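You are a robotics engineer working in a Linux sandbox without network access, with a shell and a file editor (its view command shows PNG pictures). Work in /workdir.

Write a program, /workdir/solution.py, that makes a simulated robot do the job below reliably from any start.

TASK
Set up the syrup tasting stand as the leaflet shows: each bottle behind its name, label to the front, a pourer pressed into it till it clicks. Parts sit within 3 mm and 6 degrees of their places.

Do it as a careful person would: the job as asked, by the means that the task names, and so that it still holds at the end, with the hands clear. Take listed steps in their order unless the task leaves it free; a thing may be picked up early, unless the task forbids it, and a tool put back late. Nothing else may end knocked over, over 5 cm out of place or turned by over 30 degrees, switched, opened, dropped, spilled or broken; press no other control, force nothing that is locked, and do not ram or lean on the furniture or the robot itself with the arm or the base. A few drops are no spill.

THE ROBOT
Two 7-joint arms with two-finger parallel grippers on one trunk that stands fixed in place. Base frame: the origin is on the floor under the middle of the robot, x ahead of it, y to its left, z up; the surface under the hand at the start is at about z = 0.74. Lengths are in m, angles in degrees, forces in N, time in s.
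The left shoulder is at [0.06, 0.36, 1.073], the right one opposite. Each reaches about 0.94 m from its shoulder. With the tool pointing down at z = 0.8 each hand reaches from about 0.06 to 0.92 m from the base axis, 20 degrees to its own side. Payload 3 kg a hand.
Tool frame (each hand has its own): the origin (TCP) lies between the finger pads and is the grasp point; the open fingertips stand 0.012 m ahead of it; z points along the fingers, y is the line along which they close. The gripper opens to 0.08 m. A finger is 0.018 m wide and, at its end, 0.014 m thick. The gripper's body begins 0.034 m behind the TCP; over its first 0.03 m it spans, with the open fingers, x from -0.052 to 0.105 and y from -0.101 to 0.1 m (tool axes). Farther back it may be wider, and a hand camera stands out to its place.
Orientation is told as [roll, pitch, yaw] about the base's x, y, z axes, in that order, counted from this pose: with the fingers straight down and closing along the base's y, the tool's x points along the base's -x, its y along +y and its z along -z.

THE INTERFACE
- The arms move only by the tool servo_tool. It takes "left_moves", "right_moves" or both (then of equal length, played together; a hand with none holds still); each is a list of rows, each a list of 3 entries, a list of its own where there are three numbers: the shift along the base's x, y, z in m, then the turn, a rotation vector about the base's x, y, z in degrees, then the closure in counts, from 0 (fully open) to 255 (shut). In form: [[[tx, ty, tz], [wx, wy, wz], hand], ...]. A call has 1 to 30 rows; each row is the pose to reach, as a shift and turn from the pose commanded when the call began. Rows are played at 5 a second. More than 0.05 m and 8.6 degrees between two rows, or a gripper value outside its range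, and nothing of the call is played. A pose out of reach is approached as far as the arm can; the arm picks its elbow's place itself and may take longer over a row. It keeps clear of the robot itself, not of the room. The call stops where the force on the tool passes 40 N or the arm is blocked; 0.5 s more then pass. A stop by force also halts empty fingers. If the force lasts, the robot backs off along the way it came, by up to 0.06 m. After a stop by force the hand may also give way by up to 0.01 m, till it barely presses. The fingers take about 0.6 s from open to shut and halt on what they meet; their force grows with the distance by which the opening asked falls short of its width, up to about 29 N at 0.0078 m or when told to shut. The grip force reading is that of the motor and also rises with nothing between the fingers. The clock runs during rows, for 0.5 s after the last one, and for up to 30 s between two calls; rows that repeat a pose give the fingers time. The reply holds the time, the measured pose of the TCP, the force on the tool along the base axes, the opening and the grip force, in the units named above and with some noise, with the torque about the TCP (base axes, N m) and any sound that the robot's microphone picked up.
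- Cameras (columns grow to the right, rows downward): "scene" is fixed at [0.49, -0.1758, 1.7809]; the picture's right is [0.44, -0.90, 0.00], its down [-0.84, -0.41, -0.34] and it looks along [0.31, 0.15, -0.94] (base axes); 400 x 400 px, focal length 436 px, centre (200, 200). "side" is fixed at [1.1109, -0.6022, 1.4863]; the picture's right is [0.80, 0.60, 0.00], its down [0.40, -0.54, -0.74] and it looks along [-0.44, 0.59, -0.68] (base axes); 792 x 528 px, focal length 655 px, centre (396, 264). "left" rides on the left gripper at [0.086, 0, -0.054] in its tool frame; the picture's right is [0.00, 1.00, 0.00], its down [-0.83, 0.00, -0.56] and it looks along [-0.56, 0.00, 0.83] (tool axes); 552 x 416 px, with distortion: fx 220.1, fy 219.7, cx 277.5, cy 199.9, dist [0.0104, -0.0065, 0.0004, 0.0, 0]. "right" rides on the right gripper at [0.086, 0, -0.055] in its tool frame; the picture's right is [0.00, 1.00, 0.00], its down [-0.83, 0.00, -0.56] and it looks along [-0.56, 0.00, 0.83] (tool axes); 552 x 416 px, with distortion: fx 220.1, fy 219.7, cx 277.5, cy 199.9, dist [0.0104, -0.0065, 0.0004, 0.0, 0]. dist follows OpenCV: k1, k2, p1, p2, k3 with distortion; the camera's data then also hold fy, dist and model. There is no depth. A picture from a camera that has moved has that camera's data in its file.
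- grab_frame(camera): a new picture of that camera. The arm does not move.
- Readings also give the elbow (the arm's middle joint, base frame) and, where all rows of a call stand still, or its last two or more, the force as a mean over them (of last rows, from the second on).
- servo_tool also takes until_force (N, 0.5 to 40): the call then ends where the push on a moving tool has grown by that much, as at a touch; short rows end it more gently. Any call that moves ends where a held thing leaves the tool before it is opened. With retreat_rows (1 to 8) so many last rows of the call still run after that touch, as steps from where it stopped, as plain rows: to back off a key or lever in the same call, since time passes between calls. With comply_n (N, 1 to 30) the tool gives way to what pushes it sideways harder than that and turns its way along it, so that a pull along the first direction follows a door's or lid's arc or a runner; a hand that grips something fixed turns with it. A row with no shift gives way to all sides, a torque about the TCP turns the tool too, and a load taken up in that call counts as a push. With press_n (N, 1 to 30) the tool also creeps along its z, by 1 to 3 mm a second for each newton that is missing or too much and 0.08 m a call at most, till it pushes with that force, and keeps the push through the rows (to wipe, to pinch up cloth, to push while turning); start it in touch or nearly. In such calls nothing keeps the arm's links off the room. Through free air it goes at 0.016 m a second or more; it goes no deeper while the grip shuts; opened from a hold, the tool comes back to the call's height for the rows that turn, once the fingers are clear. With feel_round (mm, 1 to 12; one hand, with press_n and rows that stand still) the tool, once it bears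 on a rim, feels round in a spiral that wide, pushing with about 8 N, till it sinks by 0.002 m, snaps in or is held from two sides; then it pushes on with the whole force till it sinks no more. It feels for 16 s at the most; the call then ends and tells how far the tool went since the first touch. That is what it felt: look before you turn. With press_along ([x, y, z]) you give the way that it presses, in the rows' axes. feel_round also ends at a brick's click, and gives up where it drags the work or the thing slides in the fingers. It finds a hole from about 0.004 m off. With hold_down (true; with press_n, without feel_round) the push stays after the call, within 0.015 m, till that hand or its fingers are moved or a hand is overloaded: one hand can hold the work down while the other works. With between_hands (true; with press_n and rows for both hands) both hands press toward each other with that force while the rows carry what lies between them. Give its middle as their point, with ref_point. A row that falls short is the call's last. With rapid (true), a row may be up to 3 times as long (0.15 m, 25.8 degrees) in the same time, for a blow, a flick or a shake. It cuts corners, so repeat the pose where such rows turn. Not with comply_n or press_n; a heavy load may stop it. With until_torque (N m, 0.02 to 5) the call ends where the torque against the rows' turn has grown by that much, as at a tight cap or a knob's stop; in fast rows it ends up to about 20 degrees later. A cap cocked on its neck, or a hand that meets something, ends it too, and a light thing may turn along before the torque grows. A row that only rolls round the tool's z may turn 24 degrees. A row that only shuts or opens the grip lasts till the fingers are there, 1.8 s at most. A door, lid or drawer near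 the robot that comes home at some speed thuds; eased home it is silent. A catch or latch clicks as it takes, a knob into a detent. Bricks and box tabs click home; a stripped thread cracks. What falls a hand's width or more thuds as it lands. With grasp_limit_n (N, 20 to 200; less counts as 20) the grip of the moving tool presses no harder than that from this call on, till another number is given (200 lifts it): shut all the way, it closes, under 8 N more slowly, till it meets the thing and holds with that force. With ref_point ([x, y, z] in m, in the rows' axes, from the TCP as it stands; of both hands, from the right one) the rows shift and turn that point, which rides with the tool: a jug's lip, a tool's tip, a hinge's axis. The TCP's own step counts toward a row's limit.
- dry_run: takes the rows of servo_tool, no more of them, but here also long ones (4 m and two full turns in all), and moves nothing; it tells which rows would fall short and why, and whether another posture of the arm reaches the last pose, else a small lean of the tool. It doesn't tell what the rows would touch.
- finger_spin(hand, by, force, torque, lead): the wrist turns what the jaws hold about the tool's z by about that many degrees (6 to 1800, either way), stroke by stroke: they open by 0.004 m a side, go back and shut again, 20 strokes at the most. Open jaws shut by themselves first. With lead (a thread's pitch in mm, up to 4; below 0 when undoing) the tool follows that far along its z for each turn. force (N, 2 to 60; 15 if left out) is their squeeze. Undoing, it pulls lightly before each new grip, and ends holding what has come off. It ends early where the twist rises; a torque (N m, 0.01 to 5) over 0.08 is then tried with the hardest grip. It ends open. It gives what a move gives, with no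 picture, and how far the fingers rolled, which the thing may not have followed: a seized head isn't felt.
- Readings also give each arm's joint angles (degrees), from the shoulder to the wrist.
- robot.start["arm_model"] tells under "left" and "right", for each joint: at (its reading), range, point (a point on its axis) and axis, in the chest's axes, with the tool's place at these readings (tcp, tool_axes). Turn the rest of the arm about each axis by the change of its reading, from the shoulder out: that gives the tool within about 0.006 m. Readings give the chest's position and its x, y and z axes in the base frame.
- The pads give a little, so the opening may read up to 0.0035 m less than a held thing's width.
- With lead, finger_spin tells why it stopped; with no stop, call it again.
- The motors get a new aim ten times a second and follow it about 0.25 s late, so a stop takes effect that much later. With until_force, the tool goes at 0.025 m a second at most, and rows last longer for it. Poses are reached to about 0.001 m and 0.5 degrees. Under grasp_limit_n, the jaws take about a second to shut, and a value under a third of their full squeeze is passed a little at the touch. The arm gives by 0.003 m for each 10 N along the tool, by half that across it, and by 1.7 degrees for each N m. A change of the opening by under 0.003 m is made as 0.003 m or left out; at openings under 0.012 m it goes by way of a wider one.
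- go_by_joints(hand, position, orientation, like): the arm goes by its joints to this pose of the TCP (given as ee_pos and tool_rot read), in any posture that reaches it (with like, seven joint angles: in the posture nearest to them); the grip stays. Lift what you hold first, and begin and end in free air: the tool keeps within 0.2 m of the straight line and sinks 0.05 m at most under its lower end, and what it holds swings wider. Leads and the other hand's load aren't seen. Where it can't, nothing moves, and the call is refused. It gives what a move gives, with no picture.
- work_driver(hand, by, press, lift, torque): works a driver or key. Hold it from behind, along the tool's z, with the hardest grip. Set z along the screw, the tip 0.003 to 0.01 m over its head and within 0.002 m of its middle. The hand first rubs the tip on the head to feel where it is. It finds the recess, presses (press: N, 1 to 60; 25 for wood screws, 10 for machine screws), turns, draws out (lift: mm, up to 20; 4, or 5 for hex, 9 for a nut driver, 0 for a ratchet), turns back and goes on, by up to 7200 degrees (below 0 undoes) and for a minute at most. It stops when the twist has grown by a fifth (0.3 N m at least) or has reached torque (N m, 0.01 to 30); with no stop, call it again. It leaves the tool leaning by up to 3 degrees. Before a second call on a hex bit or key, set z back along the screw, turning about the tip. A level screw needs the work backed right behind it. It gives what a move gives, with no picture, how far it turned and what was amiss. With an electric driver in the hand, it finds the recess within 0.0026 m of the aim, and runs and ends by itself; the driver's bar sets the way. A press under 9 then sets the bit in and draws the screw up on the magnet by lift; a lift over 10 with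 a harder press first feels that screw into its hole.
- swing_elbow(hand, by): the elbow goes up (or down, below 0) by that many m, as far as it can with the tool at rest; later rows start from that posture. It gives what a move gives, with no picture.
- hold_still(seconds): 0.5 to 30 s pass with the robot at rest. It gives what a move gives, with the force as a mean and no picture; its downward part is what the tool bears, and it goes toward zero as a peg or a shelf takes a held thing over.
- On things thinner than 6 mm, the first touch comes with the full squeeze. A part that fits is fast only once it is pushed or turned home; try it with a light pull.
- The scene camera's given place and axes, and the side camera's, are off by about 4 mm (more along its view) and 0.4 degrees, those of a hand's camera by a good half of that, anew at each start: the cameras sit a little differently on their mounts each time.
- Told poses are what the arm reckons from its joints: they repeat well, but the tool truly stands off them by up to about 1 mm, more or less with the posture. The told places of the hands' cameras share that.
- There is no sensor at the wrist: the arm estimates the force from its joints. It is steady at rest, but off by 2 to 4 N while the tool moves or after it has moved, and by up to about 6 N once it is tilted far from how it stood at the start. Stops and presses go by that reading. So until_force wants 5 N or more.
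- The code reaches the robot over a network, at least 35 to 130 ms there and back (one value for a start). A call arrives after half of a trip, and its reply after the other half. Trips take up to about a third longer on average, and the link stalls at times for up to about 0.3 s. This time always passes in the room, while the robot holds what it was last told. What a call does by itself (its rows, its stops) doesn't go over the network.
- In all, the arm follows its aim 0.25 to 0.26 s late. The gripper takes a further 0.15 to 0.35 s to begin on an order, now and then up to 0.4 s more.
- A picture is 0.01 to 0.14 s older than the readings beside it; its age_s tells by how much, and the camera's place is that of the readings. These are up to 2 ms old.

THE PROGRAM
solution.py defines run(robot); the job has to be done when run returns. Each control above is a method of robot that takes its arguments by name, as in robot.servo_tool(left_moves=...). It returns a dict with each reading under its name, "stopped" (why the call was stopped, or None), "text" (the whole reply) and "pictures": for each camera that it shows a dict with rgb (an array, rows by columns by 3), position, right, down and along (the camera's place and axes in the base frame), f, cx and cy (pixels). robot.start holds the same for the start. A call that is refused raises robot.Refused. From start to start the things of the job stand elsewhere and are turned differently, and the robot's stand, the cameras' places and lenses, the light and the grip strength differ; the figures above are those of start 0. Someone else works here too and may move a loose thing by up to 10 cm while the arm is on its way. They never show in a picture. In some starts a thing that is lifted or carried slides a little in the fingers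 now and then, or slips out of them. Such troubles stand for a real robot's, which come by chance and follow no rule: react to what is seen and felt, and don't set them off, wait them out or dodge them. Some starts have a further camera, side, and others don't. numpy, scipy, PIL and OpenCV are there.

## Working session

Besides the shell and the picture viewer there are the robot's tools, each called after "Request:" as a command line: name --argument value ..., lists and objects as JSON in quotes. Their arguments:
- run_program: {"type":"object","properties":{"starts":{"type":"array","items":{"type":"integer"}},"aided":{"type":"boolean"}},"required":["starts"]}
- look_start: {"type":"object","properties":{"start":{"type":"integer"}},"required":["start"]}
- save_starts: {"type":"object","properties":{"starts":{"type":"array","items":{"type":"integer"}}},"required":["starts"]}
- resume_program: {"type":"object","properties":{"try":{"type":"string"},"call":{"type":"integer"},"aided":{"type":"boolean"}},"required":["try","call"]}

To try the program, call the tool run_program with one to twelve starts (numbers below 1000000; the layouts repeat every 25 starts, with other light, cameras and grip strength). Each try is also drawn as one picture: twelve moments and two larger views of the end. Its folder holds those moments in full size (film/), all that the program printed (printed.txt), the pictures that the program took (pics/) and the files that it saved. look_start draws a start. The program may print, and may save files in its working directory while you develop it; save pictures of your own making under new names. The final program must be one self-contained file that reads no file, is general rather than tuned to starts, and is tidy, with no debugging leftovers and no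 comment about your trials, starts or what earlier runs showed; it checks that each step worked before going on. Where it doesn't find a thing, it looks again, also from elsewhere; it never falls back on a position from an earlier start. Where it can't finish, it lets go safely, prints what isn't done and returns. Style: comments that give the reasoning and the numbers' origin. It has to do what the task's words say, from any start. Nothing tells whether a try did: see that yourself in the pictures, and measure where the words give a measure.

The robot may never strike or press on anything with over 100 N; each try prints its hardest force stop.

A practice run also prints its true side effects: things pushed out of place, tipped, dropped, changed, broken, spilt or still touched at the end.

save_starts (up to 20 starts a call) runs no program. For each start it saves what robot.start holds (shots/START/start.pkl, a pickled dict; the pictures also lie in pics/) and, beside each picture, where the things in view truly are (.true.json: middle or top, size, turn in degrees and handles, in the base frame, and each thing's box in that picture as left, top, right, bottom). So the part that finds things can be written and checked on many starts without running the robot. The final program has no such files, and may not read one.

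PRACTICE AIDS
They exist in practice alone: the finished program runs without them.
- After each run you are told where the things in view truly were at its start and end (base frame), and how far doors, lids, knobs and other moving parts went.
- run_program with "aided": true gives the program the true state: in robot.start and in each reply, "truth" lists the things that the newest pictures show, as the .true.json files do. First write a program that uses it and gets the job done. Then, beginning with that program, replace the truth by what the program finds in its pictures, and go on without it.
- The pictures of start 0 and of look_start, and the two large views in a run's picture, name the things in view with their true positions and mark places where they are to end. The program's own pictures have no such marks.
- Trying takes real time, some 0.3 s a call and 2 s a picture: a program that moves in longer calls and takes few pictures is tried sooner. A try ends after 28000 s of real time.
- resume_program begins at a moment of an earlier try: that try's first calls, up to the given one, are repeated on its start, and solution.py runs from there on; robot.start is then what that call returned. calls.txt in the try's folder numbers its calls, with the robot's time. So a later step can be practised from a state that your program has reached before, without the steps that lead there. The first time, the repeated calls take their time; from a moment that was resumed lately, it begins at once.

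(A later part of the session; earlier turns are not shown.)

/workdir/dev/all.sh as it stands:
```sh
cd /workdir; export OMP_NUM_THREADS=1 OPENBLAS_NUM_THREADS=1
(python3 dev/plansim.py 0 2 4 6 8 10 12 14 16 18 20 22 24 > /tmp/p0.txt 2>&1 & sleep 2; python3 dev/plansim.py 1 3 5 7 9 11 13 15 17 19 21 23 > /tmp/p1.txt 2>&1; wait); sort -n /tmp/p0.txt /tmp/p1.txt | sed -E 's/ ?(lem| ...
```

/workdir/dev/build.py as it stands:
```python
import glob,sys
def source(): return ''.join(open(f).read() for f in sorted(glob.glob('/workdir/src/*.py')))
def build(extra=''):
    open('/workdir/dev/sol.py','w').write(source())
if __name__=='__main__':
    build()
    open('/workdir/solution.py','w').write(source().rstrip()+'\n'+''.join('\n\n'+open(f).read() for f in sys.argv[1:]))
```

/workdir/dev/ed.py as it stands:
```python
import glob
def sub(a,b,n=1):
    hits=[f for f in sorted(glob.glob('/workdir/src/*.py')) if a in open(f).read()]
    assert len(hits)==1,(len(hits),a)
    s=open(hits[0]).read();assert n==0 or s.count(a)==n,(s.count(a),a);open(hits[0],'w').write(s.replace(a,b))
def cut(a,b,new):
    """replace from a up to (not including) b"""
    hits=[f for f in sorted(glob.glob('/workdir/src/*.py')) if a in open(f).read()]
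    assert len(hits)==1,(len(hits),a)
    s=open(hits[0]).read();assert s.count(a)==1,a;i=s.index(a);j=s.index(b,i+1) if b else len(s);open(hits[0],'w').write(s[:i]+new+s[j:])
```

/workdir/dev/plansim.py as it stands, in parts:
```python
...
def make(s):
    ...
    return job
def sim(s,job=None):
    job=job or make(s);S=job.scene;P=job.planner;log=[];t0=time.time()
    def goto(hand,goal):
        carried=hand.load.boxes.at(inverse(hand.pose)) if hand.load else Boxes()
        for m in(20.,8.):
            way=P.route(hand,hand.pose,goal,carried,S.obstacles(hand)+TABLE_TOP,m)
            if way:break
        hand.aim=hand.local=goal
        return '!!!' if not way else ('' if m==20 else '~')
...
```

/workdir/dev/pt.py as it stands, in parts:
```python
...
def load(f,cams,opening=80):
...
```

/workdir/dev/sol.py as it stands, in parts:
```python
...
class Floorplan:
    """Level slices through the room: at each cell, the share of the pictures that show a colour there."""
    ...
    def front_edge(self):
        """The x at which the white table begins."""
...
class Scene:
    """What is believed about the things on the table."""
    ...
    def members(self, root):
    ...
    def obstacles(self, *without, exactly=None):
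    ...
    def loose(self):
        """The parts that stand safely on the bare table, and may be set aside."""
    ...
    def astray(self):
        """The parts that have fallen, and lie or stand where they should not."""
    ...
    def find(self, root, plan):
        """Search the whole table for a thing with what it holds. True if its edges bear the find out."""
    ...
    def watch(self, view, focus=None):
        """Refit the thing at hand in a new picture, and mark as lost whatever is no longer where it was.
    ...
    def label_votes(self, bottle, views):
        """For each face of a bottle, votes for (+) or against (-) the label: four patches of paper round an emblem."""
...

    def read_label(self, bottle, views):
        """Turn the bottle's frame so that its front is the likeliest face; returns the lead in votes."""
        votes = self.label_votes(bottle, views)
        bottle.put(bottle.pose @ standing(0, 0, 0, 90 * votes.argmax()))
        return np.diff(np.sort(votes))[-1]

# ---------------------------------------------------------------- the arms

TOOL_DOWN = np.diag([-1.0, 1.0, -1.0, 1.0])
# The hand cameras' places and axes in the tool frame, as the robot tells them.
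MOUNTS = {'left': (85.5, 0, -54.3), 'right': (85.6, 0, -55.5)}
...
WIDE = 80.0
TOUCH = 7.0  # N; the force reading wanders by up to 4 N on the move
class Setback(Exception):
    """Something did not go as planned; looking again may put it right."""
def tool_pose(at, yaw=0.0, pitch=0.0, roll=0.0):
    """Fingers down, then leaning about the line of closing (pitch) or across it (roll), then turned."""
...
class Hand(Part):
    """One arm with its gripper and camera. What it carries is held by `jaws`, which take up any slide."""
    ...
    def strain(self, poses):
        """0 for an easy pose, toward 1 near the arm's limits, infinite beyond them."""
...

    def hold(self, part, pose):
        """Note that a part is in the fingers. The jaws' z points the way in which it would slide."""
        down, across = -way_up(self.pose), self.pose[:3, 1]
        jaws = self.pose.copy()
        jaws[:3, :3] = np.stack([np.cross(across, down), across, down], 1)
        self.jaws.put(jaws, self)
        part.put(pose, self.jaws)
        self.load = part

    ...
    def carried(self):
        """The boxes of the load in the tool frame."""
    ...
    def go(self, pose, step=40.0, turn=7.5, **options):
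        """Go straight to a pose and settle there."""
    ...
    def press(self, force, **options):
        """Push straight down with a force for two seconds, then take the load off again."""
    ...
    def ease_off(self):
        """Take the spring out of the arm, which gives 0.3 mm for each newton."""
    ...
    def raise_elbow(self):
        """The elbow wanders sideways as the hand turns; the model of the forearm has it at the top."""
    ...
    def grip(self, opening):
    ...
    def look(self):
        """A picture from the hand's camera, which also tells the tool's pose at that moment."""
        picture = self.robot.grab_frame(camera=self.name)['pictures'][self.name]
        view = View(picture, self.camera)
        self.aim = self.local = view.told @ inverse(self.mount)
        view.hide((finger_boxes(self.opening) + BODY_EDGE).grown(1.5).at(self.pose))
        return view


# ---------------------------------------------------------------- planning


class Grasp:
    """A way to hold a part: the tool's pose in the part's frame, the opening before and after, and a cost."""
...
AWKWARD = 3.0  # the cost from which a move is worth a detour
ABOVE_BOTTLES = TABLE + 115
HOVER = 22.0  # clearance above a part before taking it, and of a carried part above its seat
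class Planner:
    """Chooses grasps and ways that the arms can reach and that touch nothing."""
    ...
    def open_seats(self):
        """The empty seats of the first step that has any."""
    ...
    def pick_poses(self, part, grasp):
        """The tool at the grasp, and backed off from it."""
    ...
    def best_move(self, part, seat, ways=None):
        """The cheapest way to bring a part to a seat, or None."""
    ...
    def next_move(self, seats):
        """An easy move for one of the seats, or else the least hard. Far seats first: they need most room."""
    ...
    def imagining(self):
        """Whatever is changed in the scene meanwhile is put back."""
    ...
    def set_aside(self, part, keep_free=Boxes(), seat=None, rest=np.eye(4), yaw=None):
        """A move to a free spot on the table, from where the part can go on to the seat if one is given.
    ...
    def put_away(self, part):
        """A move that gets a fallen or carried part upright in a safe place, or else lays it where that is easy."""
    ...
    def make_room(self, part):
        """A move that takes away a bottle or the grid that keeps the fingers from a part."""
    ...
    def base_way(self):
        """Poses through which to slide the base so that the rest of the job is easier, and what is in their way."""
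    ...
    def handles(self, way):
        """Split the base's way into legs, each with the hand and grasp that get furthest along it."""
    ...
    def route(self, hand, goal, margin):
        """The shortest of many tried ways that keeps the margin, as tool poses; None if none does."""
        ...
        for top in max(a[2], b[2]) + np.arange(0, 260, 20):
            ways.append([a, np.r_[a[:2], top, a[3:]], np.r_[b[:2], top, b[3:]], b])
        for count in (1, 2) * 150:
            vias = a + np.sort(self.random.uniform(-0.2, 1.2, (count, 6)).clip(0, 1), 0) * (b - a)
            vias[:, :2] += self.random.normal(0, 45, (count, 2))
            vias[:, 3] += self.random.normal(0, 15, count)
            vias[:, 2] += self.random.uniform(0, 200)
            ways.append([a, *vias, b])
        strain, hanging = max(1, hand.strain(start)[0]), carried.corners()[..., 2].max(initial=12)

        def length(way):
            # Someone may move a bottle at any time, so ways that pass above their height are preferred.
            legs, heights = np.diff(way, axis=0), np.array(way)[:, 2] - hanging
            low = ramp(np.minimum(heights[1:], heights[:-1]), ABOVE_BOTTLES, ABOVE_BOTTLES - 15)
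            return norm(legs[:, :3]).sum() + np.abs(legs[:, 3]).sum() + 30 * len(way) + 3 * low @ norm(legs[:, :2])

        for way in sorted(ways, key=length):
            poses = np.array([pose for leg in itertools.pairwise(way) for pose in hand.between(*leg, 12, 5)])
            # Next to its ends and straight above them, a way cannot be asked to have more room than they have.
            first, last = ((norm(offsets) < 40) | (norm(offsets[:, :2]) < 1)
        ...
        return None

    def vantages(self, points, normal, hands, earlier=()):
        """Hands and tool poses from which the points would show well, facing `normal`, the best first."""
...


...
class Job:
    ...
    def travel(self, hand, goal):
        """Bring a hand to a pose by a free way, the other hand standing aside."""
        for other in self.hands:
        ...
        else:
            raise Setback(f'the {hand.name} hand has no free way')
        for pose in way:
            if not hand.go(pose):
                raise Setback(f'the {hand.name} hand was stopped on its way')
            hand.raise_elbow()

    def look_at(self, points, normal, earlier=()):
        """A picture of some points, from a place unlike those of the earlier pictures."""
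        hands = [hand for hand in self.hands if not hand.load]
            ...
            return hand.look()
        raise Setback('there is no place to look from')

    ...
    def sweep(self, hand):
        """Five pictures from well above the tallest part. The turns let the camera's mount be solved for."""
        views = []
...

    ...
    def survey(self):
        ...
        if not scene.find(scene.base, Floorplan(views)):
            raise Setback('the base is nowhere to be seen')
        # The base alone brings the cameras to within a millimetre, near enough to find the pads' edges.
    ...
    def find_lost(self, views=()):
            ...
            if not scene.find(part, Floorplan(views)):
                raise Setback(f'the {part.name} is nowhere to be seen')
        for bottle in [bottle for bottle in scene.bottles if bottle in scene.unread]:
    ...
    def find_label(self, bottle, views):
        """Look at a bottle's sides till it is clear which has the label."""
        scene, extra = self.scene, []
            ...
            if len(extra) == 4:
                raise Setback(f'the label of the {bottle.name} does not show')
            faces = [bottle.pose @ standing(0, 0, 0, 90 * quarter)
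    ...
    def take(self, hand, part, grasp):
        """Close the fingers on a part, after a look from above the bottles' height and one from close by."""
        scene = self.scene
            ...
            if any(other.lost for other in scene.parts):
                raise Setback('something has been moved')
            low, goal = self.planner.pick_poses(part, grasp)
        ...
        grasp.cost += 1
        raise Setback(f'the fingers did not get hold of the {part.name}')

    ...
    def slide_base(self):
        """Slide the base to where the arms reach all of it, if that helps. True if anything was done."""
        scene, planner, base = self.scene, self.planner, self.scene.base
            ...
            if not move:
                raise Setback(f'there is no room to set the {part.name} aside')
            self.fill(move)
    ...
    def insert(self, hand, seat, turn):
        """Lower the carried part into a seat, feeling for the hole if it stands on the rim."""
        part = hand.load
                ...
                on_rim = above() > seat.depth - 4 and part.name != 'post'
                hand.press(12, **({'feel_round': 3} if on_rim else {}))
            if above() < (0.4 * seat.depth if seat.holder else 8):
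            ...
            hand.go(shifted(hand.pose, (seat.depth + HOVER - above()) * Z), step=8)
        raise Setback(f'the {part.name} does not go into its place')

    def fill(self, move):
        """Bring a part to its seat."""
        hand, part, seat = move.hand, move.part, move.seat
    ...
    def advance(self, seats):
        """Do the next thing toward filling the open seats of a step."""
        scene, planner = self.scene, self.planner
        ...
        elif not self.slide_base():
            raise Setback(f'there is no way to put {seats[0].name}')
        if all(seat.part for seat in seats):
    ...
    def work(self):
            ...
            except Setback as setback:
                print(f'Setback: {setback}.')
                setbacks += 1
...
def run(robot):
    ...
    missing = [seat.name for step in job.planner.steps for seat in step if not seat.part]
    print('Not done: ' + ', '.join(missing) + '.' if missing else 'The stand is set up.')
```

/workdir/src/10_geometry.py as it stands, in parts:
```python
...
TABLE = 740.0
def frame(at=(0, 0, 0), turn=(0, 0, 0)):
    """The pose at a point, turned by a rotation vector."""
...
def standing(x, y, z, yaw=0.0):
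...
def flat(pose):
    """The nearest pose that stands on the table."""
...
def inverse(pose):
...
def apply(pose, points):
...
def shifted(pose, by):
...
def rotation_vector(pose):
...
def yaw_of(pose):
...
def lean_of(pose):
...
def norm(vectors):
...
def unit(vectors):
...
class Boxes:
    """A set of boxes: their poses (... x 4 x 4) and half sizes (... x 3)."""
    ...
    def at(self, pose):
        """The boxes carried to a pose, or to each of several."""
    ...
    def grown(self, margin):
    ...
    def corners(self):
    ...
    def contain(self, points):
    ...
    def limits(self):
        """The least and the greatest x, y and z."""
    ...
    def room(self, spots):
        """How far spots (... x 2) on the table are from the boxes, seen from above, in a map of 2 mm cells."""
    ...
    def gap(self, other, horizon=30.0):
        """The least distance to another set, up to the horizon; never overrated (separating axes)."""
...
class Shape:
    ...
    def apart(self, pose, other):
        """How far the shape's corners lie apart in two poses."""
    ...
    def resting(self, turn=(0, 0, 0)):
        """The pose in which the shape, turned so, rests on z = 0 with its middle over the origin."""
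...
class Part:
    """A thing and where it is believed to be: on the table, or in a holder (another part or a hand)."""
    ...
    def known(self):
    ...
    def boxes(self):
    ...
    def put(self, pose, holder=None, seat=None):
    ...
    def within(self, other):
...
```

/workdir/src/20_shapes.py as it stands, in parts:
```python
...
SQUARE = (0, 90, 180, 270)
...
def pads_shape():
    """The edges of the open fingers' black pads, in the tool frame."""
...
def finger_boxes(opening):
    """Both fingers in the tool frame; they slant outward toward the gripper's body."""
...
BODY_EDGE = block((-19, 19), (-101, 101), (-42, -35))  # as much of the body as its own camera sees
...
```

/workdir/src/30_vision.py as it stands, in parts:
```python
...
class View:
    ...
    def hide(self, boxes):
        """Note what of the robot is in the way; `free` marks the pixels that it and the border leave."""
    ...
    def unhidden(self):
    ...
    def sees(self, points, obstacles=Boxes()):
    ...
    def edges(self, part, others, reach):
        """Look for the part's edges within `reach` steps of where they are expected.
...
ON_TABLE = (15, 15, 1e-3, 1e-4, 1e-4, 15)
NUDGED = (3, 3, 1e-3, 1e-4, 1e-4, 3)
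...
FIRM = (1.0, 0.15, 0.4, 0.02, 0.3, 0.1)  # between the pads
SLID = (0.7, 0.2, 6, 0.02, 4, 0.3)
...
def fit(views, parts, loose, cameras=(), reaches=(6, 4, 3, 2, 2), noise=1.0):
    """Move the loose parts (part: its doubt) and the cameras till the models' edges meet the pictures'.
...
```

```bash
cd /workdir && cat > /tmp/e.py <<'E'
import sys;sys.path.insert(0,'/workdir/dev')
from ed import *
sub("        strain, hanging = max(1, hand.strain(start)[0]), carried.corners()[..., 2].max(initial=12)\n","        hanging = carried.corners()[..., 2].max(initial=12)\n")
cut('''            # Next to its ends and straight''','''    def vantages(''','''            reached = np.isfinite(hand.strain(poses))
            # Next to its ends and straight above them, a way cannot be asked to have more room than they have.
            near = [(norm(offsets) < 40) | (norm(offsets[:, :2]) < 1)
                    for offsets in (poses[:, :3, 3] - end[:3, 3] for end in (start, goal))]
            wanted = np.minimum(*(np.where(close, least, margin) for close, least in zip(near, at_ends)))
            if reached[reached.argmax():].all() and all(
                    room(poses[wanted == least]) >= least - 0.5 for least in np.unique(wanted)):
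                return [tool_pose(at[:3], *at[3:]) for at in way[1:]]
        return None

''')
E
python3 /tmp/e.py; cat > src/70_job.py <<'E'

# ---------------------------------------------------------------- the job


class Job:
    def __init__(self, robot):
        self.scene = Scene()
        self.hands = [Hand(robot, 'left'), Hand(robot, 'right')]
        self.planner = Planner(self.scene, self.hands)
        self.base_spot = None  # where the base was when it was last judged to lie well
        self.unchecked = False  # whether the stand is due for inspection

    # ---- getting about

    def travel(self, hand, goal):
        """Bring a hand to a pose by a free way, the other hand standing aside."""
        for other in self.hands:
            if other is not hand and goal is not hand.park and norm((other.pose - other.park)[:3, 3]) > 10:
                self.travel(other, other.park)
        way = self.planner.route(hand, goal, 20.0) or self.planner.route(hand, goal, 8.0)
        if not way:
            raise Setback(f'the {hand.name} hand has no free way')
        for pose in way:
            if not hand.go(pose):
                raise Setback(f'the {hand.name} hand was stopped on its way')
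            hand.raise_elbow()

    def lookers(self):
        """A hand that carries something does the looking itself, rather than take it off to the side."""
        return [hand for hand in self.hands if hand.load] or self.hands

    def look_from(self, hand, pose):
        if not hand.load:
            hand.asked = WIDE
        self.travel(hand, pose)
        view = hand.look()
        view.hide(view.blind + hand.carried.at(hand.pose))
        return view

    def look_at(self, points, normal, earlier):
        """A picture of some points, from a place unlike those of the earlier pictures."""
        places = self.planner.vantages(points, normal, self.lookers(), [view.eye for view in earlier])
        for hand, pose in itertools.islice(places, 8):
            if self.planner.route(hand, pose, 8.0):
                return self.look_from(hand, pose)
        raise Setback('there is no place to look from')

    # ---- finding things

    def sweep(self, hand):
        """Five pictures from well above the tallest part. The turns let the camera's mount be solved for."""
        lift = hand.carried.corners()[..., 2].max(initial=0)
        return [self.look_from(hand, tool_pose((x, y * hand.side, z + lift), yaw * hand.side))
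                for x, y, z, yaw in ((660, 480, 1000, -75), (620, 300, 1020, 0), (660, 30, 1000, 68),
                                     (660, 30, 1000, -15), (660, 30, 1000, -105))]

    def survey(self):
        """Look the table over, tie the cameras to the hands, and find everything. Returns the pictures."""
        scene, cameras = self.scene, [hand.camera for hand in self.hands]
        sweeps = [self.sweep(hand) for hand in self.hands]
        views = sweeps[0] + sweeps[1]
        if not scene.find(scene.base, Floorplan(views)):
            raise Setback('the base is nowhere to be seen')
        # The base alone brings the cameras to within a millimetre, near enough to find the pads' edges.
        fit(views, scene.parts, {scene.base: ON_TABLE}, cameras, (8, 6, 4, 3, 2), noise=10)
        for hand, sweep in zip(self.hands, sweeps):
            for view in sweep[1:4]:
                hand.calibrate(view)
        plan = Floorplan(views)
        for part in scene.parts:
            if part.holder is None:
                scene.find(part, plan)
        found = {part: NUDGED for part in scene.parts if part.holder is None and part.known}
        fit(views, scene.parts, found, cameras, (2, 2), noise=5)
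        scene.front_edge = plan.front_edge()
        return views

    def review(self):
        """Look the table over again for things that are no longer where they were. Returns the pictures."""
        views = [view for hand in self.lookers() for view in self.sweep(hand)]
        for view in views:
            self.scene.watch(view)
        return views

    def find_near(self, part, views):
        """Find a thing in at least three close pictures of where it is thought to be."""
        scene, count = self.scene, len(views)
        low, high = part.boxes.limits() + np.outer((-1, 1), (60, 60, 0)) * part.lost
        points = np.array([(x, y, high[2] + 3) for x, y in itertools.product(*np.linspace(low[:2], high[:2], 3).T)])

        def close():
            return [view for view in views if norm(view.eye - points[4]) < 300 + norm(high - low) / 2
                    and view.sees(points, scene.obstacles(part)).mean() > 0.7]

        while len(close()) < 3 and len(views) < count + 4:
            views.append(self.look_at(points, Z, views))
            scene.watch(views[-1])
        return part.known and len(views) == count or scene.find(part, Floorplan(views))

    def search(self, part, views):
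        """Look for a lost thing near where it was, then all over the table, and closely where it turns up."""
        if part.local is None or not self.find_near(part, views):
            views += self.review()
            if not self.scene.find(part, Floorplan(views)):
                return False
        return part is self.scene.leaflet or self.find_near(part, views)

    def find_lost(self, views=()):
        """Find whatever is missing, and the labels that are not known."""
        scene, views = self.scene, list(views)
        for _ in range(3):
            for part in [part for part in scene.parts if part.lost]:
                if self.search(part, views):
                    continue
                if any(other.within(part) for other in (scene.base, *scene.kit)):
                    raise Setback(f'the {part.name} is nowhere to be seen')
                scene.parts.remove(part)
            for bottle in scene.bottles:
                if bottle in scene.unread and bottle.stands:
                    self.find_label(bottle, views)
            if all(part.known for part in scene.parts):
                return
        raise Setback('things keep moving')

    def find_label(self, bottle, views):
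        """Look at a bottle's sides till it is clear which has the label."""
        scene, extra = self.scene, []
        while bottle.known and not scene.read_label(bottle, views + extra):
            if len(extra) == 6:
                bottle.lost = True
                raise Setback(f'the label of the {bottle.name} does not show')
            # The two likeliest faces take turns, the one that looks away from the robot being harder to see.
            faces = sorted((bottle.pose @ standing(0, 0, 0, SQUARE[k])
                            for k in np.argsort(-scene.label_votes(bottle, views + extra))[:2]),
                           key=lambda face: -face[0, 1])
            face = faces[len(extra) % 2]
            extra.append(self.look_at(apply(face, [(x, -22, 40) for x in (-14, 0, 14)]), -face[:3, 1], extra))
            scene.watch(extra[-1])

    def inspect(self):
        """Look at the stand from two sides, or from four if something seems amiss."""
        scene, views, faults = self.scene, [], []
        top = max(part.boxes.limits()[1, 2] for part in scene.members(scene.base)) - TABLE
        points = apply(scene.base.pose, list(itertools.product((-150, 0, 150), (-70, 40), (28, top + 4))))
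        while len(views) < 2 or faults and len(views) < 4:
            views.append(self.look_at(points, unit(Z - scene.base.pose[:3, 1]), views))
            scene.watch(views[-1], scene.base)
            if scene.base.lost:
                return
            faults = scene.faults(views)
        self.unchecked = False
        for part in faults:
            part.put(part.pose)
            part.lost = True
        if faults:
            raise Setback(f'the {faults[0].name} does not sit as it should')

    # ---- handling

    def take(self, hand, part, grasp):
        """Close the fingers on a part, after a look from above the bottles' height and one from close by."""
        scene = self.scene
        high = self.planner.pick_poses(part, grasp)[1]
        goal = shifted(high, max(0, ABOVE_BOTTLES + 12 - high[2, 3]) * Z)
        for _ in range(4):
            scene.watch(self.look_from(hand, goal), part)
            if any(other.lost for other in scene.parts):
                raise Setback('something has been moved')
            low, goal = self.planner.pick_poses(part, grasp)
            if norm((goal - hand.pose)[:3, 3]) < 8:
                break
        hand.asked = grasp.opening
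        hand.go(goal)
        hand.grip(grasp.opening)
        if hand.go(low, step=5, until_force=TOUCH):
            hand.grip(0)
            if abs(hand.opening - grasp.width) < 2.5:
                # The pads centre the part and square it up; along them it stays where it stood.
                off = inverse(hand.pose) @ low
                hand.hold(part, hand.pose @ frame(off[:3, 3] * (1, 0, 1), rotation_vector(off) * Y)
                          @ inverse(grasp.hold))
                return goal
            hand.grip(grasp.opening)
        hand.go(goal, step=10)
        grasp.cost += 1
        # The fingers may have pushed a loose part.
        part.lost = part.holder is None
        raise Setback(f'the fingers did not get hold of the {part.name}')

    def release(self, hand, part, opening):
        """Open the fingers and draw them up."""
        hand.load = None
        hand.grip(opening)
        hand.go(self.planner.above(part, part.pose, hand.aim), step=12)

    def slide_base(self):
        """Slide the base to where the arms reach all of it, if that helps. True if anything was done."""
        scene, planner, base = self.scene, self.planner, self.scene.base
        way, blockers = planner.base_way() or ((), ())
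        for part in blockers:
            move = planner.set_aside(part, base.shape.boxes.at(way))
            if not move:
                raise Setback(f'there is no room to set the {part.name} aside')
            self.fill(move)
        for hand, grasp, poses in planner.handles(way):
            self.take(hand, base, grasp)
            hand.load = None
            base.put(flat(base.pose))
            hold, count = inverse(base.pose) @ hand.pose, 0
            # The arm is springy: aiming 3 higher takes 10 N, the base's weight, off the table.
            hand.go(shifted(hand.aim, 3 * Z))
            # If friction turns the base between the pads, it prises them apart: time for a new grip.
            while count < len(poses) and hand.opening < grasp.width + 1.2 and hand.go(
                    shifted(poses[count] @ hold, 3 * Z), step=6, turn=3, until_force=15):
                count += 1
            hand.go(shifted(hand.aim, -3 * Z))
            base.put(flat(hand.pose @ inverse(hold)))
            self.release(hand, base, grasp.opening)
            base.lost = True
            self.find_lost()
            if base.shape.apart(base.pose, poses[-1]) > 15:
                grasp.cost += 1
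                raise Setback('the base did not slide all the way')
        return bool(way)

    def measure(self, hand, holder=None):
        """Find the carried part in the fingers and, in the same picture, the holder that it is to go into."""
        view, jaws = hand.look(), hand.jaws
        hand.hold(hand.load, hand.load.pose)
        before = jaws.local

        def attempt(drop, doubt, reaches):
            jaws.local = before @ frame(drop * Z)
            count, share = fit([view], self.scene.parts, {jaws: doubt}, reaches=reaches, noise=1.5)[hand.load]
            return count * share, jaws.local, hand.load.pose

        # The part may have slid down or swung between the pads; a fit that says so has to be clearly better.
        firm = attempt(0, FIRM, (4, 3, 2, 2))
        slid = max((attempt(drop, SLID, (8, 5, 3, 2, 2)) for drop in (0, 7, 14, 21, 28)), key=lambda entry: entry[0])
        jaws.local = (slid if slid[0] > 1.08 * firm[0] + 3 and hand.load.shape.apart(slid[2], firm[2]) > 2 else firm)[1]
        self.scene.watch(view, holder)

    def insert(self, hand, seat, turn):
        """Lower the carried part into a seat, feeling for the hole if it stands on the rim."""
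        part = hand.load

        def tool(height):
            return shifted(seat.pose(turn), height * Z) @ inverse(part.pose) @ hand.pose

        def above():
            return (part.pose - seat.pose(turn))[2, 3]

        for _ in range(6):
            self.travel(hand, tool(seat.depth + HOVER))
            self.measure(hand, seat.holder)
            if any(other.lost for other in self.scene.parts):
                self.find_lost()
                if not (seat.holder and self.planner.best_move(part, seat)):
                    raise Setback(f'the way to the place of the {part.name} has changed')
                continue
            if norm((tool(seat.depth + HOVER) - hand.pose)[:3, 3]) > 8:
                continue
            if hand.go(tool(seat.depth + 4), step=5, until_force=TOUCH):
                # Slowly past the rim: a stop takes effect a quarter of a second late.
                hand.go(tool(-5), step=1.7, until_force=TOUCH)
            if seat.holder and above() > 0.3 * seat.depth:
                # A post's foot sticks on the rim while its top is led round, so it is only pressed.
                on_rim = above() > seat.depth - 4 and part.name != 'post'
                hand.press(12, **({'feel_round': 3} if on_rim else {}))
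            if above() < (0.4 * seat.depth if seat.holder else 8):
                return
            hand.ease_off()
            hand.go(shifted(hand.pose, (seat.depth + HOVER - above()) * Z), step=8)
        raise Setback(f'the {part.name} does not go into its place')

    def fill(self, move):
        """Bring a part to its seat."""
        hand, part, seat = move.hand, move.part, move.seat
        if not hand.load:
            hand.go(self.take(hand, part, move.grasp), step=8)
        hand.clicked = False
        self.insert(hand, seat, move.turn)
        if part in self.scene.pourers and seat.parts:
            # It takes 25 N at most.
            for _ in range(3):
                if not hand.clicked:
                    hand.press(30)
            if not hand.clicked and (part.pose - seat.pose(move.turn))[2, 3] > 0.5:
                raise Setback('the pourer does not click')
        hand.ease_off()
        part.put(seat.pose(move.turn), seat.holder, seat if seat.parts else None)
        self.release(hand, part, move.grasp.opening)
        if not seat.holder:
            # Nothing has guided it, so see how it has come to stand.
            part.lost = True
            self.find_lost()

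    def put_down(self, hand):
        """After a setback, put down what the hand carries, so that it can be taken anew."""
        self.measure(hand)
        hand.go(shifted(hand.aim, 40 * Z), step=8)
        move = self.planner.put_away(hand.load)
        if not move:
            raise Setback(f'there is no place to put the {hand.load.name} down')
        self.fill(move)

    def rescue(self, part):
        move = self.planner.put_away(part) or self.planner.make_room(part)
        if not move:
            part.lost = True
            raise Setback(f'the fallen {part.name} cannot be got at')
        self.unchecked = True
        self.fill(move)

    def advance(self, seats):
        """Do the next thing toward filling the open seats of a step."""
        scene, planner = self.scene, self.planner
        move = planner.next_move(seats)
        # The grid goes in before the base is slid, if it can: that clears the front of the table.
        judged = self.base_spot is not None and scene.base.shape.apart(self.base_spot, scene.base.pose) < 20
        if not judged and not (move and move.part is scene.grid):
            moved = self.slide_base()
            self.base_spot = scene.base.pose if scene.grid.seat or not moved else None
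            if moved:
                return
        if not move or move.cost > AWKWARD:
            detours = (planner.set_aside(part, seat=seat, yaw=yaw_of(seat.pose()))
                       for seat in seats for part in seat.parts if part in scene.loose())
            move = next(filter(None, detours), move)
        if move:
            self.fill(move)
            self.unchecked = all(seat.part for seat in seats)
        elif not self.slide_base():
            raise Setback(f'there is no way to put {seats[0].name}')

    def step(self):
        """Do whatever is most pressing. False once nothing is left to do."""
        scene = self.scene
        self.find_lost(self.survey() if scene.front_edge is None else ())
        if carrier := next((hand for hand in self.hands if hand.load), None):
            self.put_down(carrier)
        elif scene.astray():
            self.rescue(scene.astray()[0])
        elif self.unchecked:
            self.inspect()
        elif seats := self.planner.open_seats():
            self.advance(seats)
        else:
            return False
        return True

    def finish(self):
        """Set down anything that is still in the fingers right where it is, and take the hands away."""
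        for hand in self.hands:
            with contextlib.suppress(Setback):
                if hand.load:
                    part = hand.load
                    hand.go(shifted(hand.aim, (TABLE - hand.aim[2, 3]) * Z), step=5, until_force=TOUCH)
                    hand.ease_off()
                    part.put(part.pose)
                    self.release(hand, part, min(hand.opening + 14, WIDE))
            with contextlib.suppress(Setback):
                self.travel(hand, hand.park)


def run(robot):
    job, setbacks = Job(robot), 0
    # Without mishaps the job takes about 25 steps.
    for _ in range(120):
        try:
            if setbacks == 25 or not job.step():
                break
        except (Setback, robot.Refused) as setback:
            print(f'Setback: {setback}.')
            setbacks += 1
            # If no cause shows, something may have changed unseen.
            if all(part.known for part in job.scene.parts) and not any(hand.load for hand in job.hands):
                with contextlib.suppress(Setback):
                    job.review()
    job.finish()
    missing = [seat.name for step in job.planner.steps for seat in step if not seat.part]
    print('Not done: ' + ', '.join(missing) + '.' if missing else 'The stand is set up.')
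E
cat > /tmp/e.py <<'E'
import sys;sys.path.insert(0,'/workdir/dev')
from ed import *
sub('''        view.hide((finger_boxes(self.opening) + BODY_EDGE).grown(1.5).at(self.pose))
        return view
''','''        view.hide((finger_boxes(self.opening) + BODY_EDGE).grown(1.5).at(self.pose))
        return view

    def calibrate(self, view):
        """The open pads stand at known places in their own camera's picture, which ties the camera to the TCP."""
        pads = Part('pads', pads_shape(), view.told @ inverse(self.mount))
        fit([view.unhidden()], [pads], {pads: (0.1, 0.1, 0.1, 0.05, 0.05, 0.05)}, [self.camera], (4, 3, 2, 2))
''')
cut('''    def read_label(self''',None,'''    def read_label(self, bottle, views):
        """Turn the bottle's frame so that its front is the likeliest face. True if that is clear."""
        votes = self.label_votes(bottle, views)
        bottle.put(bottle.pose @ standing(0, 0, 0, SQUARE[votes.argmax()]))
        # Either the label shows, or the three other faces are plainly bare.
        second, best = np.sort(votes)[-2:]
        if best - second > 0.9 and (best > 0.4 or best >= 0):
            self.unread.discard(bottle)
        return bottle not in self.unread
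''')
sub("        if best - second > 0.9 and (best > 0.4 or best >= 0):","        if best >= 0 and best - second > 0.9:")
E
python3 /tmp/e.py; python3 dev/build.py && python3 -c "
import sys;sys.path.insert(0,'dev');import sol"; awk 'length>120{print FILENAME": "FNR}' src/*.py
```

```text
src/60_plan.py: 65
src/60_plan.py: 73
```

```bash
cd /workdir && sed -n 52,110p src/60_plan.py && tail -12 src/40_scene.py && wc -l src/*.py
```

```text
def grasps_from_aside(name):
    """For a part that has fallen over. Held at about 45 degrees, it can be stood up in one turn."""
    # Where along its axis it can be held: height, width, the yaws that suit there, and a cost.
    around = range(0, 360, 30)
    places = {'bottle': ((62, 38.5, SQUARE, 0), (38, 38.5, SQUARE, 0.5), (90, 20.8, around, 3)),
              'post': ((150, 17.5, SQUARE, 0), (90, 17.5, SQUARE, 1)), 'pourer': ((21, 20.5, around, 0),)}
    grasps = []
    for z, width, yaws, cost in places.get(name.split()[-1], ()):
        # Where something is in the way, the fingers reach less deep or open less wide.
        for yaw, pitch, side, (shallow, dear), spare in itertools.product(
                yaws, (30, 45, 60, 90, 120), (-1, 1), ((0.2, 0), (0.55, 0.4), (0.9, 1.2)), (18, 10)):
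            at = apply(standing(0, 0, z, yaw), side * shallow * width / 2 * X)
            grasps.append(Grasp(tool_pose(at, yaw, side * pitch), width + spare, width, cost + dear + 0.6 * (spare < 18)))
    return grasps


class Seat:
    """A place for one of some parts, `depth` down in its holder; `turns` are the yaws at which it is right."""

    def __init__(self, name, parts, holder, local, depth, turns=(0,)):
        self.name, self.parts, self.holder, self.local, self.depth, self.turns = name, parts, holder, local, depth, turns

    def pose(self, turn=0):
        return (self.holder.pose if self.holder else np.eye(4)) @ self.local @ standing(0, 0, 0, turn)

    @property
    def part(self):
        return next((part for part in self.parts if part.seat is self), None)


Move = collections.namedtuple('Move', 'cost hand part grasp seat turn')
AWKWARD = 3.0  # the cost from which a move is worth a detour
ABOVE_BOTTLES = TABLE + 115
HOVER = 22.0  # clearance above a part before taking it, and of a carried part above its seat


class Planner:
    """Chooses grasps and ways that the arms can reach and that touch nothing."""

    def __init__(self, scene, hands):
        self.scene, self.hands = scene, hands
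        names, base = {part.name for part in (scene.base, *scene.kit)}, scene.base
        self.from_above = {name: grasps_from_above(name) for name in names}
        self.from_aside = {name: grasps_from_aside(name) for name in names}
        self.random = np.random.default_rng(0)
        # Parts that cannot stand by themselves go back into their holders when they have to be put down.
        self.homes = {part: Seat(f'the {part.name} in its holder', [], part.holder, part.local,
                                 part.holder.shape.boxes.limits()[1, 2] - part.local[2, 3], (0, 180))
                      for part in scene.kit if part.holder}
        # The leaflet's steps, in their order.
        self.steps = [
            [Seat('the drip grid in its trough', [scene.grid], base, standing(0, -43.5, 21), 5, (0, 180))],
            [Seat(f'the {bottle.name} in its pocket', [bottle], base, standing(x, 6, 13), 13)
             for bottle, x in zip(scene.bottles, POCKETS)],
            [Seat(f'a pourer in the {bottle.name}', scene.pourers, bottle, standing(0, 0, 83.5), 14.5)
             for bottle in scene.bottles],
            [Seat(f'the {side} post in its socket', scene.posts, base, standing(x, 50, 6), 20, (0, 180))
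             for side, x in zip(('left', 'right'), SOCKETS)],
                votes[quarter] += weight * np.clip((min(paper) - emblem - 0.08) / 0.07, -1, 1)
        return votes

    def read_label(self, bottle, views):
        """Turn the bottle's frame so that its front is the likeliest face. True if that is clear."""
        votes = self.label_votes(bottle, views)
        bottle.put(bottle.pose @ standing(0, 0, 0, SQUARE[votes.argmax()]))
        # Either the label shows, or the three other faces are plainly bare.
        second, best = np.sort(votes)[-2:]
        if best >= 0 and best - second > 0.9:
            self.unread.discard(bottle)
        return bottle not in self.unread
  307 src/10_geometry.py
  101 src/20_shapes.py
  214 src/30_vision.py
  266 src/40_scene.py
  196 src/50_hand.py
  413 src/60_plan.py
  382 src/70_job.py
 1879 total
```

```bash
cd /workdir && cat > /tmp/e.py <<'E'
import sys;sys.path.insert(0,'/workdir/dev')
from ed import *
sub("    def hold(self, part, pose):","    def carry(self, part, pose):")
sub('''                hand.hold(part, hand.pose @ frame(off[:3, 3] * (1, 0, 1), rotation_vector(off) * Y)
                          @ inverse(grasp.hold))
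''','''                off = frame(off[:3, 3] * (1, 0, 1), rotation_vector(off) * Y)
                hand.carry(part, hand.pose @ off @ inverse(grasp.hold))
''')
sub("hand.hold(hand.load, hand.load.pose)","hand.carry(hand.load, hand.load.pose)")
sub('''        for yaw, pitch, side, (shallow, dear), spare in itertools.product(
                yaws, (30, 45, 60, 90, 120), (-1, 1), ((0.2, 0), (0.55, 0.4), (0.9, 1.2)), (18, 10)):
            at = apply(standing(0, 0, z, yaw), side * shallow * width / 2 * X)
            grasps.append(Grasp(tool_pose(at, yaw, side * pitch), width + spare, width, cost + dear + 0.6 * (spare < 18)))
''','''        for yaw, pitch, side, shallow, spare in itertools.product(
                yaws, (30, 45, 60, 90, 120), (-1, 1), (0.2, 0.55, 0.9), (18, 10)):
            hold = tool_pose(apply(standing(0, 0, z, yaw), side * shallow * width / 2 * X), yaw, side * pitch)
            grasps.append(Grasp(hold, width + spare, width, cost + 1.5 * shallow ** 2 + 0.6 * (spare < 18)))
''')
sub('''        self.name, self.parts, self.holder, self.local, self.depth, self.turns = name, parts, holder, local, depth, turns
''','''        self.name, self.parts, self.holder = name, parts, holder
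        self.local, self.depth, self.turns = local, depth, turns
''')
E
python3 /tmp/e.py
python3 - <<'E'
s=open('/workdir/dev/plansim.py').read()
i=s.index('def sim(')
s=s[:i]+'''LOG=[];PATHS=[]
def _play(self,poses,**k):
    assert not poses or np.isfinite(self.strain(poses[-1])[0]) or LOG.append('STRAIN') or 1
    if self.load: self.top=max(getattr(self,'top',0),max(self.load.shape.boxes.at(p@inverse(self.pose)@self.load.pose).limits()[0,2] for p in poses))
    self.aim=self.local=poses[-1]
    if not self.load:self.opening=self.asked if self.asked else self.want
    self.clicked=True;return True
Hand.play=_play;Hand.raise_elbow=lambda s:None;Hand.look=lambda s:types.SimpleNamespace(hide=lambda b:None,blind=Boxes(),eye=(s.pose@s.mount)[:3,3])
Scene.watch=lambda *a:None;Scene.faults=lambda *a:[];Job.measure=lambda *a:None;Job.review=lambda s:[]
def _fl(self,views=()):
    for p in self.scene.parts:
        if p.lost:
            low,high=p.boxes.limits();self.look_at(np.array([(x,y,high[2]+3) for x in (low[0]-60,high[0]+60) for y in (low[1]-60,high[1]+60)]),Z,[]);p.lost=False
Job.find_lost=_fl
_take=Job.take
def take(self,h,p,g):
    h.want=g.width
    if p is self.scene.base: LOG.append(f'BASE({p.pose[0,3]:.0f},{p.pose[1,3]:.0f},{yaw_of(p.pose):.0f})[{h.name[0]}{g.width:.0f}:{g.cost:.1f}]')
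    return _take(self,h,p,g)
Job.take=take
_fill=Job.fill
def fill(self,m):
    h,p,g,seat=m.hand,m.part,m.grasp,m.seat;h.top=0
    LOG.append(('' if seat.holder else 'PARK-' if seat.local[2,2]>.9 else 'LAY-')+f'{p.name[:3]}{h.name[0].upper()}{m.cost:.1f}'+('n' if g.width==20.8 else 'c' if g.width==20.5 else '')+(f'p{lean_of(g.hold@TOOL_DOWN):.0f}' if lean_of(g.hold@TOOL_DOWN)>25 else ''))
    _fill(self,m)
    if h.top>740+150 and p.name!='sign':LOG[-1]+=f'^{h.top-740:.0f}'
Job.fill=fill
def sim(s,job=None,until=lambda job:False):
    job=job or make(s);t0=time.time();LOG.clear();n=0
    for _ in range(40):
        try:
            if until(job) or not job.step():break
        except Setback as e:
            LOG.append(f'!{e}!');n+=1
            if n>2:LOG.append('FAIL');break
    B=job.scene.base.pose
    print(s,f'{time.time()-t0:.0f}s',' '.join(LOG),f'({B[0,3]:.0f},{B[1,3]:.0f},{yaw_of(B):.0f})',flush=True);return job
if __name__=='__main__':
    for s in map(int,sys.argv[1:]): sim(s)
'''
open('/workdir/dev/plansim.py','w').write(s)
E
export OMP_NUM_THREADS=1; time python3 dev/plansim.py 0 5
```

```text
0 13s driR1.5 PARK-lemL0.0 BASE(830,-134,10)[r15:0.1] carL0.4 graL0.0 minL0.0 rosL0.0 lemL0.0 pouR0.0 pouR0.0^193 pouR0.1^193 pouR0.0^193 pouR0.0^193 posR0.4 posR0.0 sigL0.6 (638,-38,-80)
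5 13s driL0.3 BASE(748,-9,-95)[r15:0.1] lemL0.0 rosL0.1 minL0.0 graL0.0 carL0.1 pouR0.0 pouR0.1 pouR0.0 pouR0.0 pouR1.0 posR0.0 posR0.4 sigL3.4 (628,-57,-95)
real	0m26.967s
user	0m26.226s
sys	0m0.577s
```

```bash
cd /workdir && time bash dev/all.sh
```

```text
0 13s driR1.5 PARK- BASE(830,-134,10)[r15:0.1]^193^193^193^193 sigL0.6 (638,-38,-80)
1 14s driL0.3 BASE(745,1,-92)[r15:0.1] lemR0.9^193^193^193^193 posR1.0 posR1.1^151 sigL0.2 (673,25,-80)
2 14s driR0.5 BASE(801,-211,4)[r15:0.1] graR0.2 carR0.0 PARK- sigL2.2 (633,-139,-98)
3 14s driR0.8 PARK- BASE(816,-87,-175)[r15:0.1] sigL0.7 (612,-15,-91)
4 12s driL0.3 BASE(721,19,-80)[l15:0.1]^193^193^193^193 sigL2.6 (625,19,-86)
5 13s driL0.3 BASE(748,-9,-95)[r15:0.1] pouR1.0 sigL3.4 (628,-57,-95)
6 23s PARK-driR0.0 BASE(811,25,13)[l15:0.6] driR0.0 PARK-^193^193^193^193 posR1.4 sigL0.2 (643,73,-77)
7 13s driL0.0 BASE(738,-37,-89)[r15:0.1]^193^193^193^193 posR1.0 posR1.3 sigL0.6 (654,-37,-83)
8 15s PARK-driL0.0 driR2.5^168 BASE(908,-183,24)[r15:0.6] sigL0.2 (608,-27,-90)
9 16s driL0.0 BASE(717,23,-86)[l15:0.1] PARK- PARK-^193^193^193^193^167 sigL0.6 (645,-13,-86)
10 12s driR1.7^168 BASE(848,-40,-163)[r15:0.6] sigL0.4 (620,-52,-91)
11 16s driR0.8 PARK- BASE(807,-116,170)[r15:0.1] pouR1.1 posR1.8 sigL0.9 (663,-8,-112)
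12 14s PARK-driR4.1^208 driR0.0^208 BASE(702,-35,-87)[l15:0.1] pouR2.5c sigL0.7 (618,-35,-93)
13 15s driR2.0^168 BASE(887,-73,-20)[r15:0.6] BASE(695,-61,-68)[l15:0.1] carL1.0^193^193^193^193 sigL0.9 (659,-61,-80)
14 14s driL0.0 BASE(714,88,-85)[l15:0.1] PARK-^153^193^193^167 posR1.1 posR2.1p30^203 sigL0.6 (678,76,-61)
15 14s driL0.0 BASE(754,-3,-92)[r15:0.1] pouR1.0 posR1.1 posR2.4p30 sigL0.7 (646,-3,-104)
16 13s driR0.4 PARK- BASE(838,-192,2)[r15:0.1] pouR1.0^193^193^193^193 sigL0.5 (622,-84,-88)
17 13s driL0.0 BASE(768,0,-95)[r15:0.1] posR1.0 sigL1.2 (624,24,-95)
18 13s driR0.0 BASE(787,-28,-80)[r15:0.1]^161^193^193^193 posR1.0 sigL2.0 (619,-52,-86)
19 13s driL0.0 BASE(710,12,-88)[l15:0.1]^193^193^193^193 sigL0.2 (614,12,-88)
20 13s driL1.9^168 BASE(841,-22,158)[r15:0.6]^193^193^193^193 sigL0.7 (613,26,-88)
21 14s driR1.1 BASE(850,-48,-14)[r15:0.6] rosL1.2^193^193^193^193 sigL0.2 (634,12,-86)
22 15s driR0.8 PARK- BASE(833,-55,-23)[r15:0.6]^193^193^193^193 sigL0.2 (641,5,-83)
23 14s driL0.0 BASE(757,81,-92)[l15:0.1] carL1.1^193^193^193^193 posR1.9 sigL1.7 (637,81,-80)
24 25s BASE(676,25,-100)[l15:0.1] PARK-driL4.6 driL0.0^193^193^193 pouR2.5c^193 sigL1.6 (616,25,-88)
real	3m23.387s
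user	6m6.733s
sys	0m5.264s
```

```bash
cd /workdir && cat > dev/fallsim.py <<'E'
import sys;sys.path.insert(0,'/workdir/dev')
from plansim import *
import plansim,io
for s in map(int,sys.argv[1:]):
    rng=np.random.default_rng(s);k=rng.integers(1,5)
    with contextlib.redirect_stdout(io.StringIO()):
        job=sim(s,until=lambda j:sum(b.seat is not None for b in j.scene.bottles)>=k)
    S,P=job.scene,job.planner;m=P.next_move(P.open_seats())
    if not m: continue
    for trial in range(5):
        with P.imagining():
            b=m.part;a,z=b.pose[:2,3],m.seat.pose()[:2,3]
            for _ in range(500):
                xy=a+(z-a)*np.clip(rng.uniform(-.3,1.3),0,1)+rng.normal(0,35,2)
                on=S.base.boxes.grown(-8).contain(np.array([[*xy,755]]))[0]
                pose=standing(*xy,TABLE+(26.5 if on else 0),rng.uniform(0,360))@b.shape.resting(-90*X)
                if b.shape.boxes.at(pose).gap(S.obstacles(b))>0.2 and xy[0]>545:break
            b.put(pose);print(f'  {"base" if on else "table"}({xy[0]:.0f},{xy[1]:.0f},{yaw_of(pose):.0f}) gap {b.boxes.gap(S.obstacles(b,exactly=S.base if on else None)):.0f}',end=' ')
            for h in job.hands:h.aim=h.local=h.park;h.load=None
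            sim(s,job,until=lambda j:not S.astray())
E
export OMP_NUM_THREADS=1 OPENBLAS_NUM_THREADS=1; (timeout 550 python3 dev/fallsim.py 0 2 4 6 8 10 > /tmp/f0.txt 2>&1 & sleep 2; timeout 550 python3 dev/fallsim.py 1 3 5 7 9 11 > /tmp/f1.txt 2>&1; wait); cat /tmp/f0.txt /tmp/f1.txt | sed -E 's/ \([-0-9,]*\)$//' | cut -c1-170
```

```text
  table(653,256,-67) gap 30 0 1s PARK-lemL3.4p45
  base(670,106,-164) gap 28 0 2s PARK-lemR4.4p60
  table(587,254,-49) gap 30 0 2s PARK-lemL3.4p45
  table(642,199,10) gap 24 0 1s PARK-lemL3.4p45
  table(608,292,-138) gap 30 0 1s PARK-lemL3.4p45
  table(755,289,-141) gap 18 4 4s LAY-rosL0.1p90 LAY-rosL0.1p90 PARK-rosL3.4p45
  table(701,245,126) gap 20 4 3s PARK-rosL5.8p45 !the left hand has no free way! PARK-rosL5.8p45 !the left hand has no free way! PARK-rosL5.8p45 !the left hand has no fre
  table(752,454,-22) gap 30 4 1s PARK-rosL4.1p60
  base(631,154,69) gap 13 4 1s PARK-rosR3.4p45^156
  table(762,486,-65) gap 30 4 3s LAY-rosL0.1p90 PARK-rosL5.3p45
  table(617,403,-117) gap 26 6 4s LAY-rosL0.1p90 LAY-rosL0.1p90 PARK-rosL3.8p45^155
  table(731,469,19) gap 6 6 1s PARK-rosL3.4p45^161
  table(692,404,67) gap 27 6 4s PARK-lemL0.4 LAY-rosL0.1p90 PARK-rosL3.4p45
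  base(649,99,-149) gap 7 6 5s LAY-rosL1.0p90 LAY-rosL0.1p90 PARK-rosL3.8p45
  table(720,430,163) gap 30 6 4s PARK-minL0.0 LAY-rosL0.1p90 PARK-rosL5.8p45
  table(639,244,92) gap 30 8 2s PARK-graR4.3p45
  table(605,239,6) gap 30 8 2s PARK-graL3.4p45
  table(657,234,-138) gap 30 8 2s PARK-graL5.8p45
  table(633,210,166) gap 27 8 5s LAY-graL0.1p90 LAY-graL0.1p90 PARK-graL3.4p45
  table(616,185,-157) gap 3 8 5s LAY-graL0.1p90 LAY-graL0.1p90 PARK-graR5.4p60 STRAIN
  table(752,200,-175) gap 30 10 5s LAY-carL1.5p90 LAY-carL0.1p90 PARK-carL3.8p45
  table(735,159,120) gap 19 10 6s LAY-carL0.1p90 LAY-carL0.1p90 PARK-carR5.5p45
  base(650,-150,94) gap 4 10 4s PARK-graL0.0 PARK-carL8.5np60^161
  table(744,47,84) gap 4 10 6s LAY-carL0.1p90 LAY-carL0.1p90 PARK-carR5.5p45
  table(726,25,25) gap 6 10 6s PARK-rosL0.0 LAY-carR6.4p60 STRAIN PARK-carR3.8p60^237
  table(675,314,-162) gap 8 1 4s LAY-rosL0.6p90 LAY-rosL0.1p90 PARK-rosL3.5p45
  table(709,441,119) gap 30 1 2s LAY-rosL0.1p90 PARK-rosL3.4p45
  table(667,295,-90) gap 18 1 4s LAY-rosL6.0np60 !the left hand has no free way! LAY-rosL6.0np60 !the left hand has no free way! LAY-rosL6.0np60 !the left hand has no fre
  table(748,407,-14) gap 30 1 3s LAY-rosL1.5p90 PARK-rosL3.4p45
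  base(665,155,-136) gap 7 1 5s LAY-rosL0.8p90 LAY-rosL0.1p90 PARK-rosL3.4p45
  table(775,172,34) gap 30 3 1s PARK-carL3.7p60^161
  table(781,207,155) gap 30 3 1s PARK-carL3.4p45^161
  base(635,-145,-39) gap 19 3 3s LAY-carR0.6p90 PARK-carR3.4p45
  table(741,-11,11) gap 30 3 4s LAY-carR1.7p90 PARK-carL4.5p45
  table(771,232,-93) gap 30 3 5s LAY-carL0.1p90 LAY-carL0.1p90 PARK-carL5.3p45
  table(601,177,18) gap 19 5 2s PARK-graL3.6p60
  base(639,-156,157) gap 21 5 2s PARK-graR4.3p60
  base(636,-174,141) gap 18 5 2s PARK-graR4.9p60
  table(616,267,-115) gap 30 5 1s PARK-graL3.4p45
  table(572,351,-179) gap 30 5 1s PARK-graL3.4p45^161
  table(547,169,13) gap 10 7 2s PARK-lemL3.7p60
  table(596,165,137) gap 9 7 1s PARK-lemL5.1p45
  base(697,51,-130) gap 7 7 6s PARK-rosL0.1 LAY-lemL2.2p90 PARK-lemL3.4p45^161
  table(641,171,77) gap 14 7 2s PARK-lemR3.5p45
  table(635,184,-35) gap 13 7 1s PARK-lemL3.4p45
  base(658,108,10) gap 30 9 2s PARK-lemL3.6p60^156
  base(672,109,114) gap 15 9 1s PARK-lemR5.8p60^169
  table(616,171,101) gap 4 9 2s !the fallen lemon bottle cannot be got at!
  base(672,68,-28) gap 8 9 2s PARK-lemL3.6p60^156
  table(586,179,-78) gap 13 9 6s LAY-lemL4.0np90 LAY-lemL0.1p90 PARK-lemL3.6p45
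  table(749,197,53) gap 30 11 7s LAY-rosL5.3p60 !the left hand has no free way! LAY-rosL5.3p60 !the left hand has no free way! LAY-rosL5.3p60 !the left hand has no free w
  table(700,231,-7) gap 23 11 5s PARK-minL0.0 PARK-rosL4.6p30 !the left hand has no free way! PARK-rosL4.6p30 !the left hand has no free way! PARK-rosL4.6p30 !the left ha
  table(754,379,30) gap 5 11 1s PARK-rosL3.4p45^161
  base(715,31,-118) gap 11 11 5s LAY-rosL0.9p90 LAY-rosL0.4p90 PARK-rosL3.4p45
  table(654,327,9) gap 27 11 1s PARK-rosL3.4p45
```

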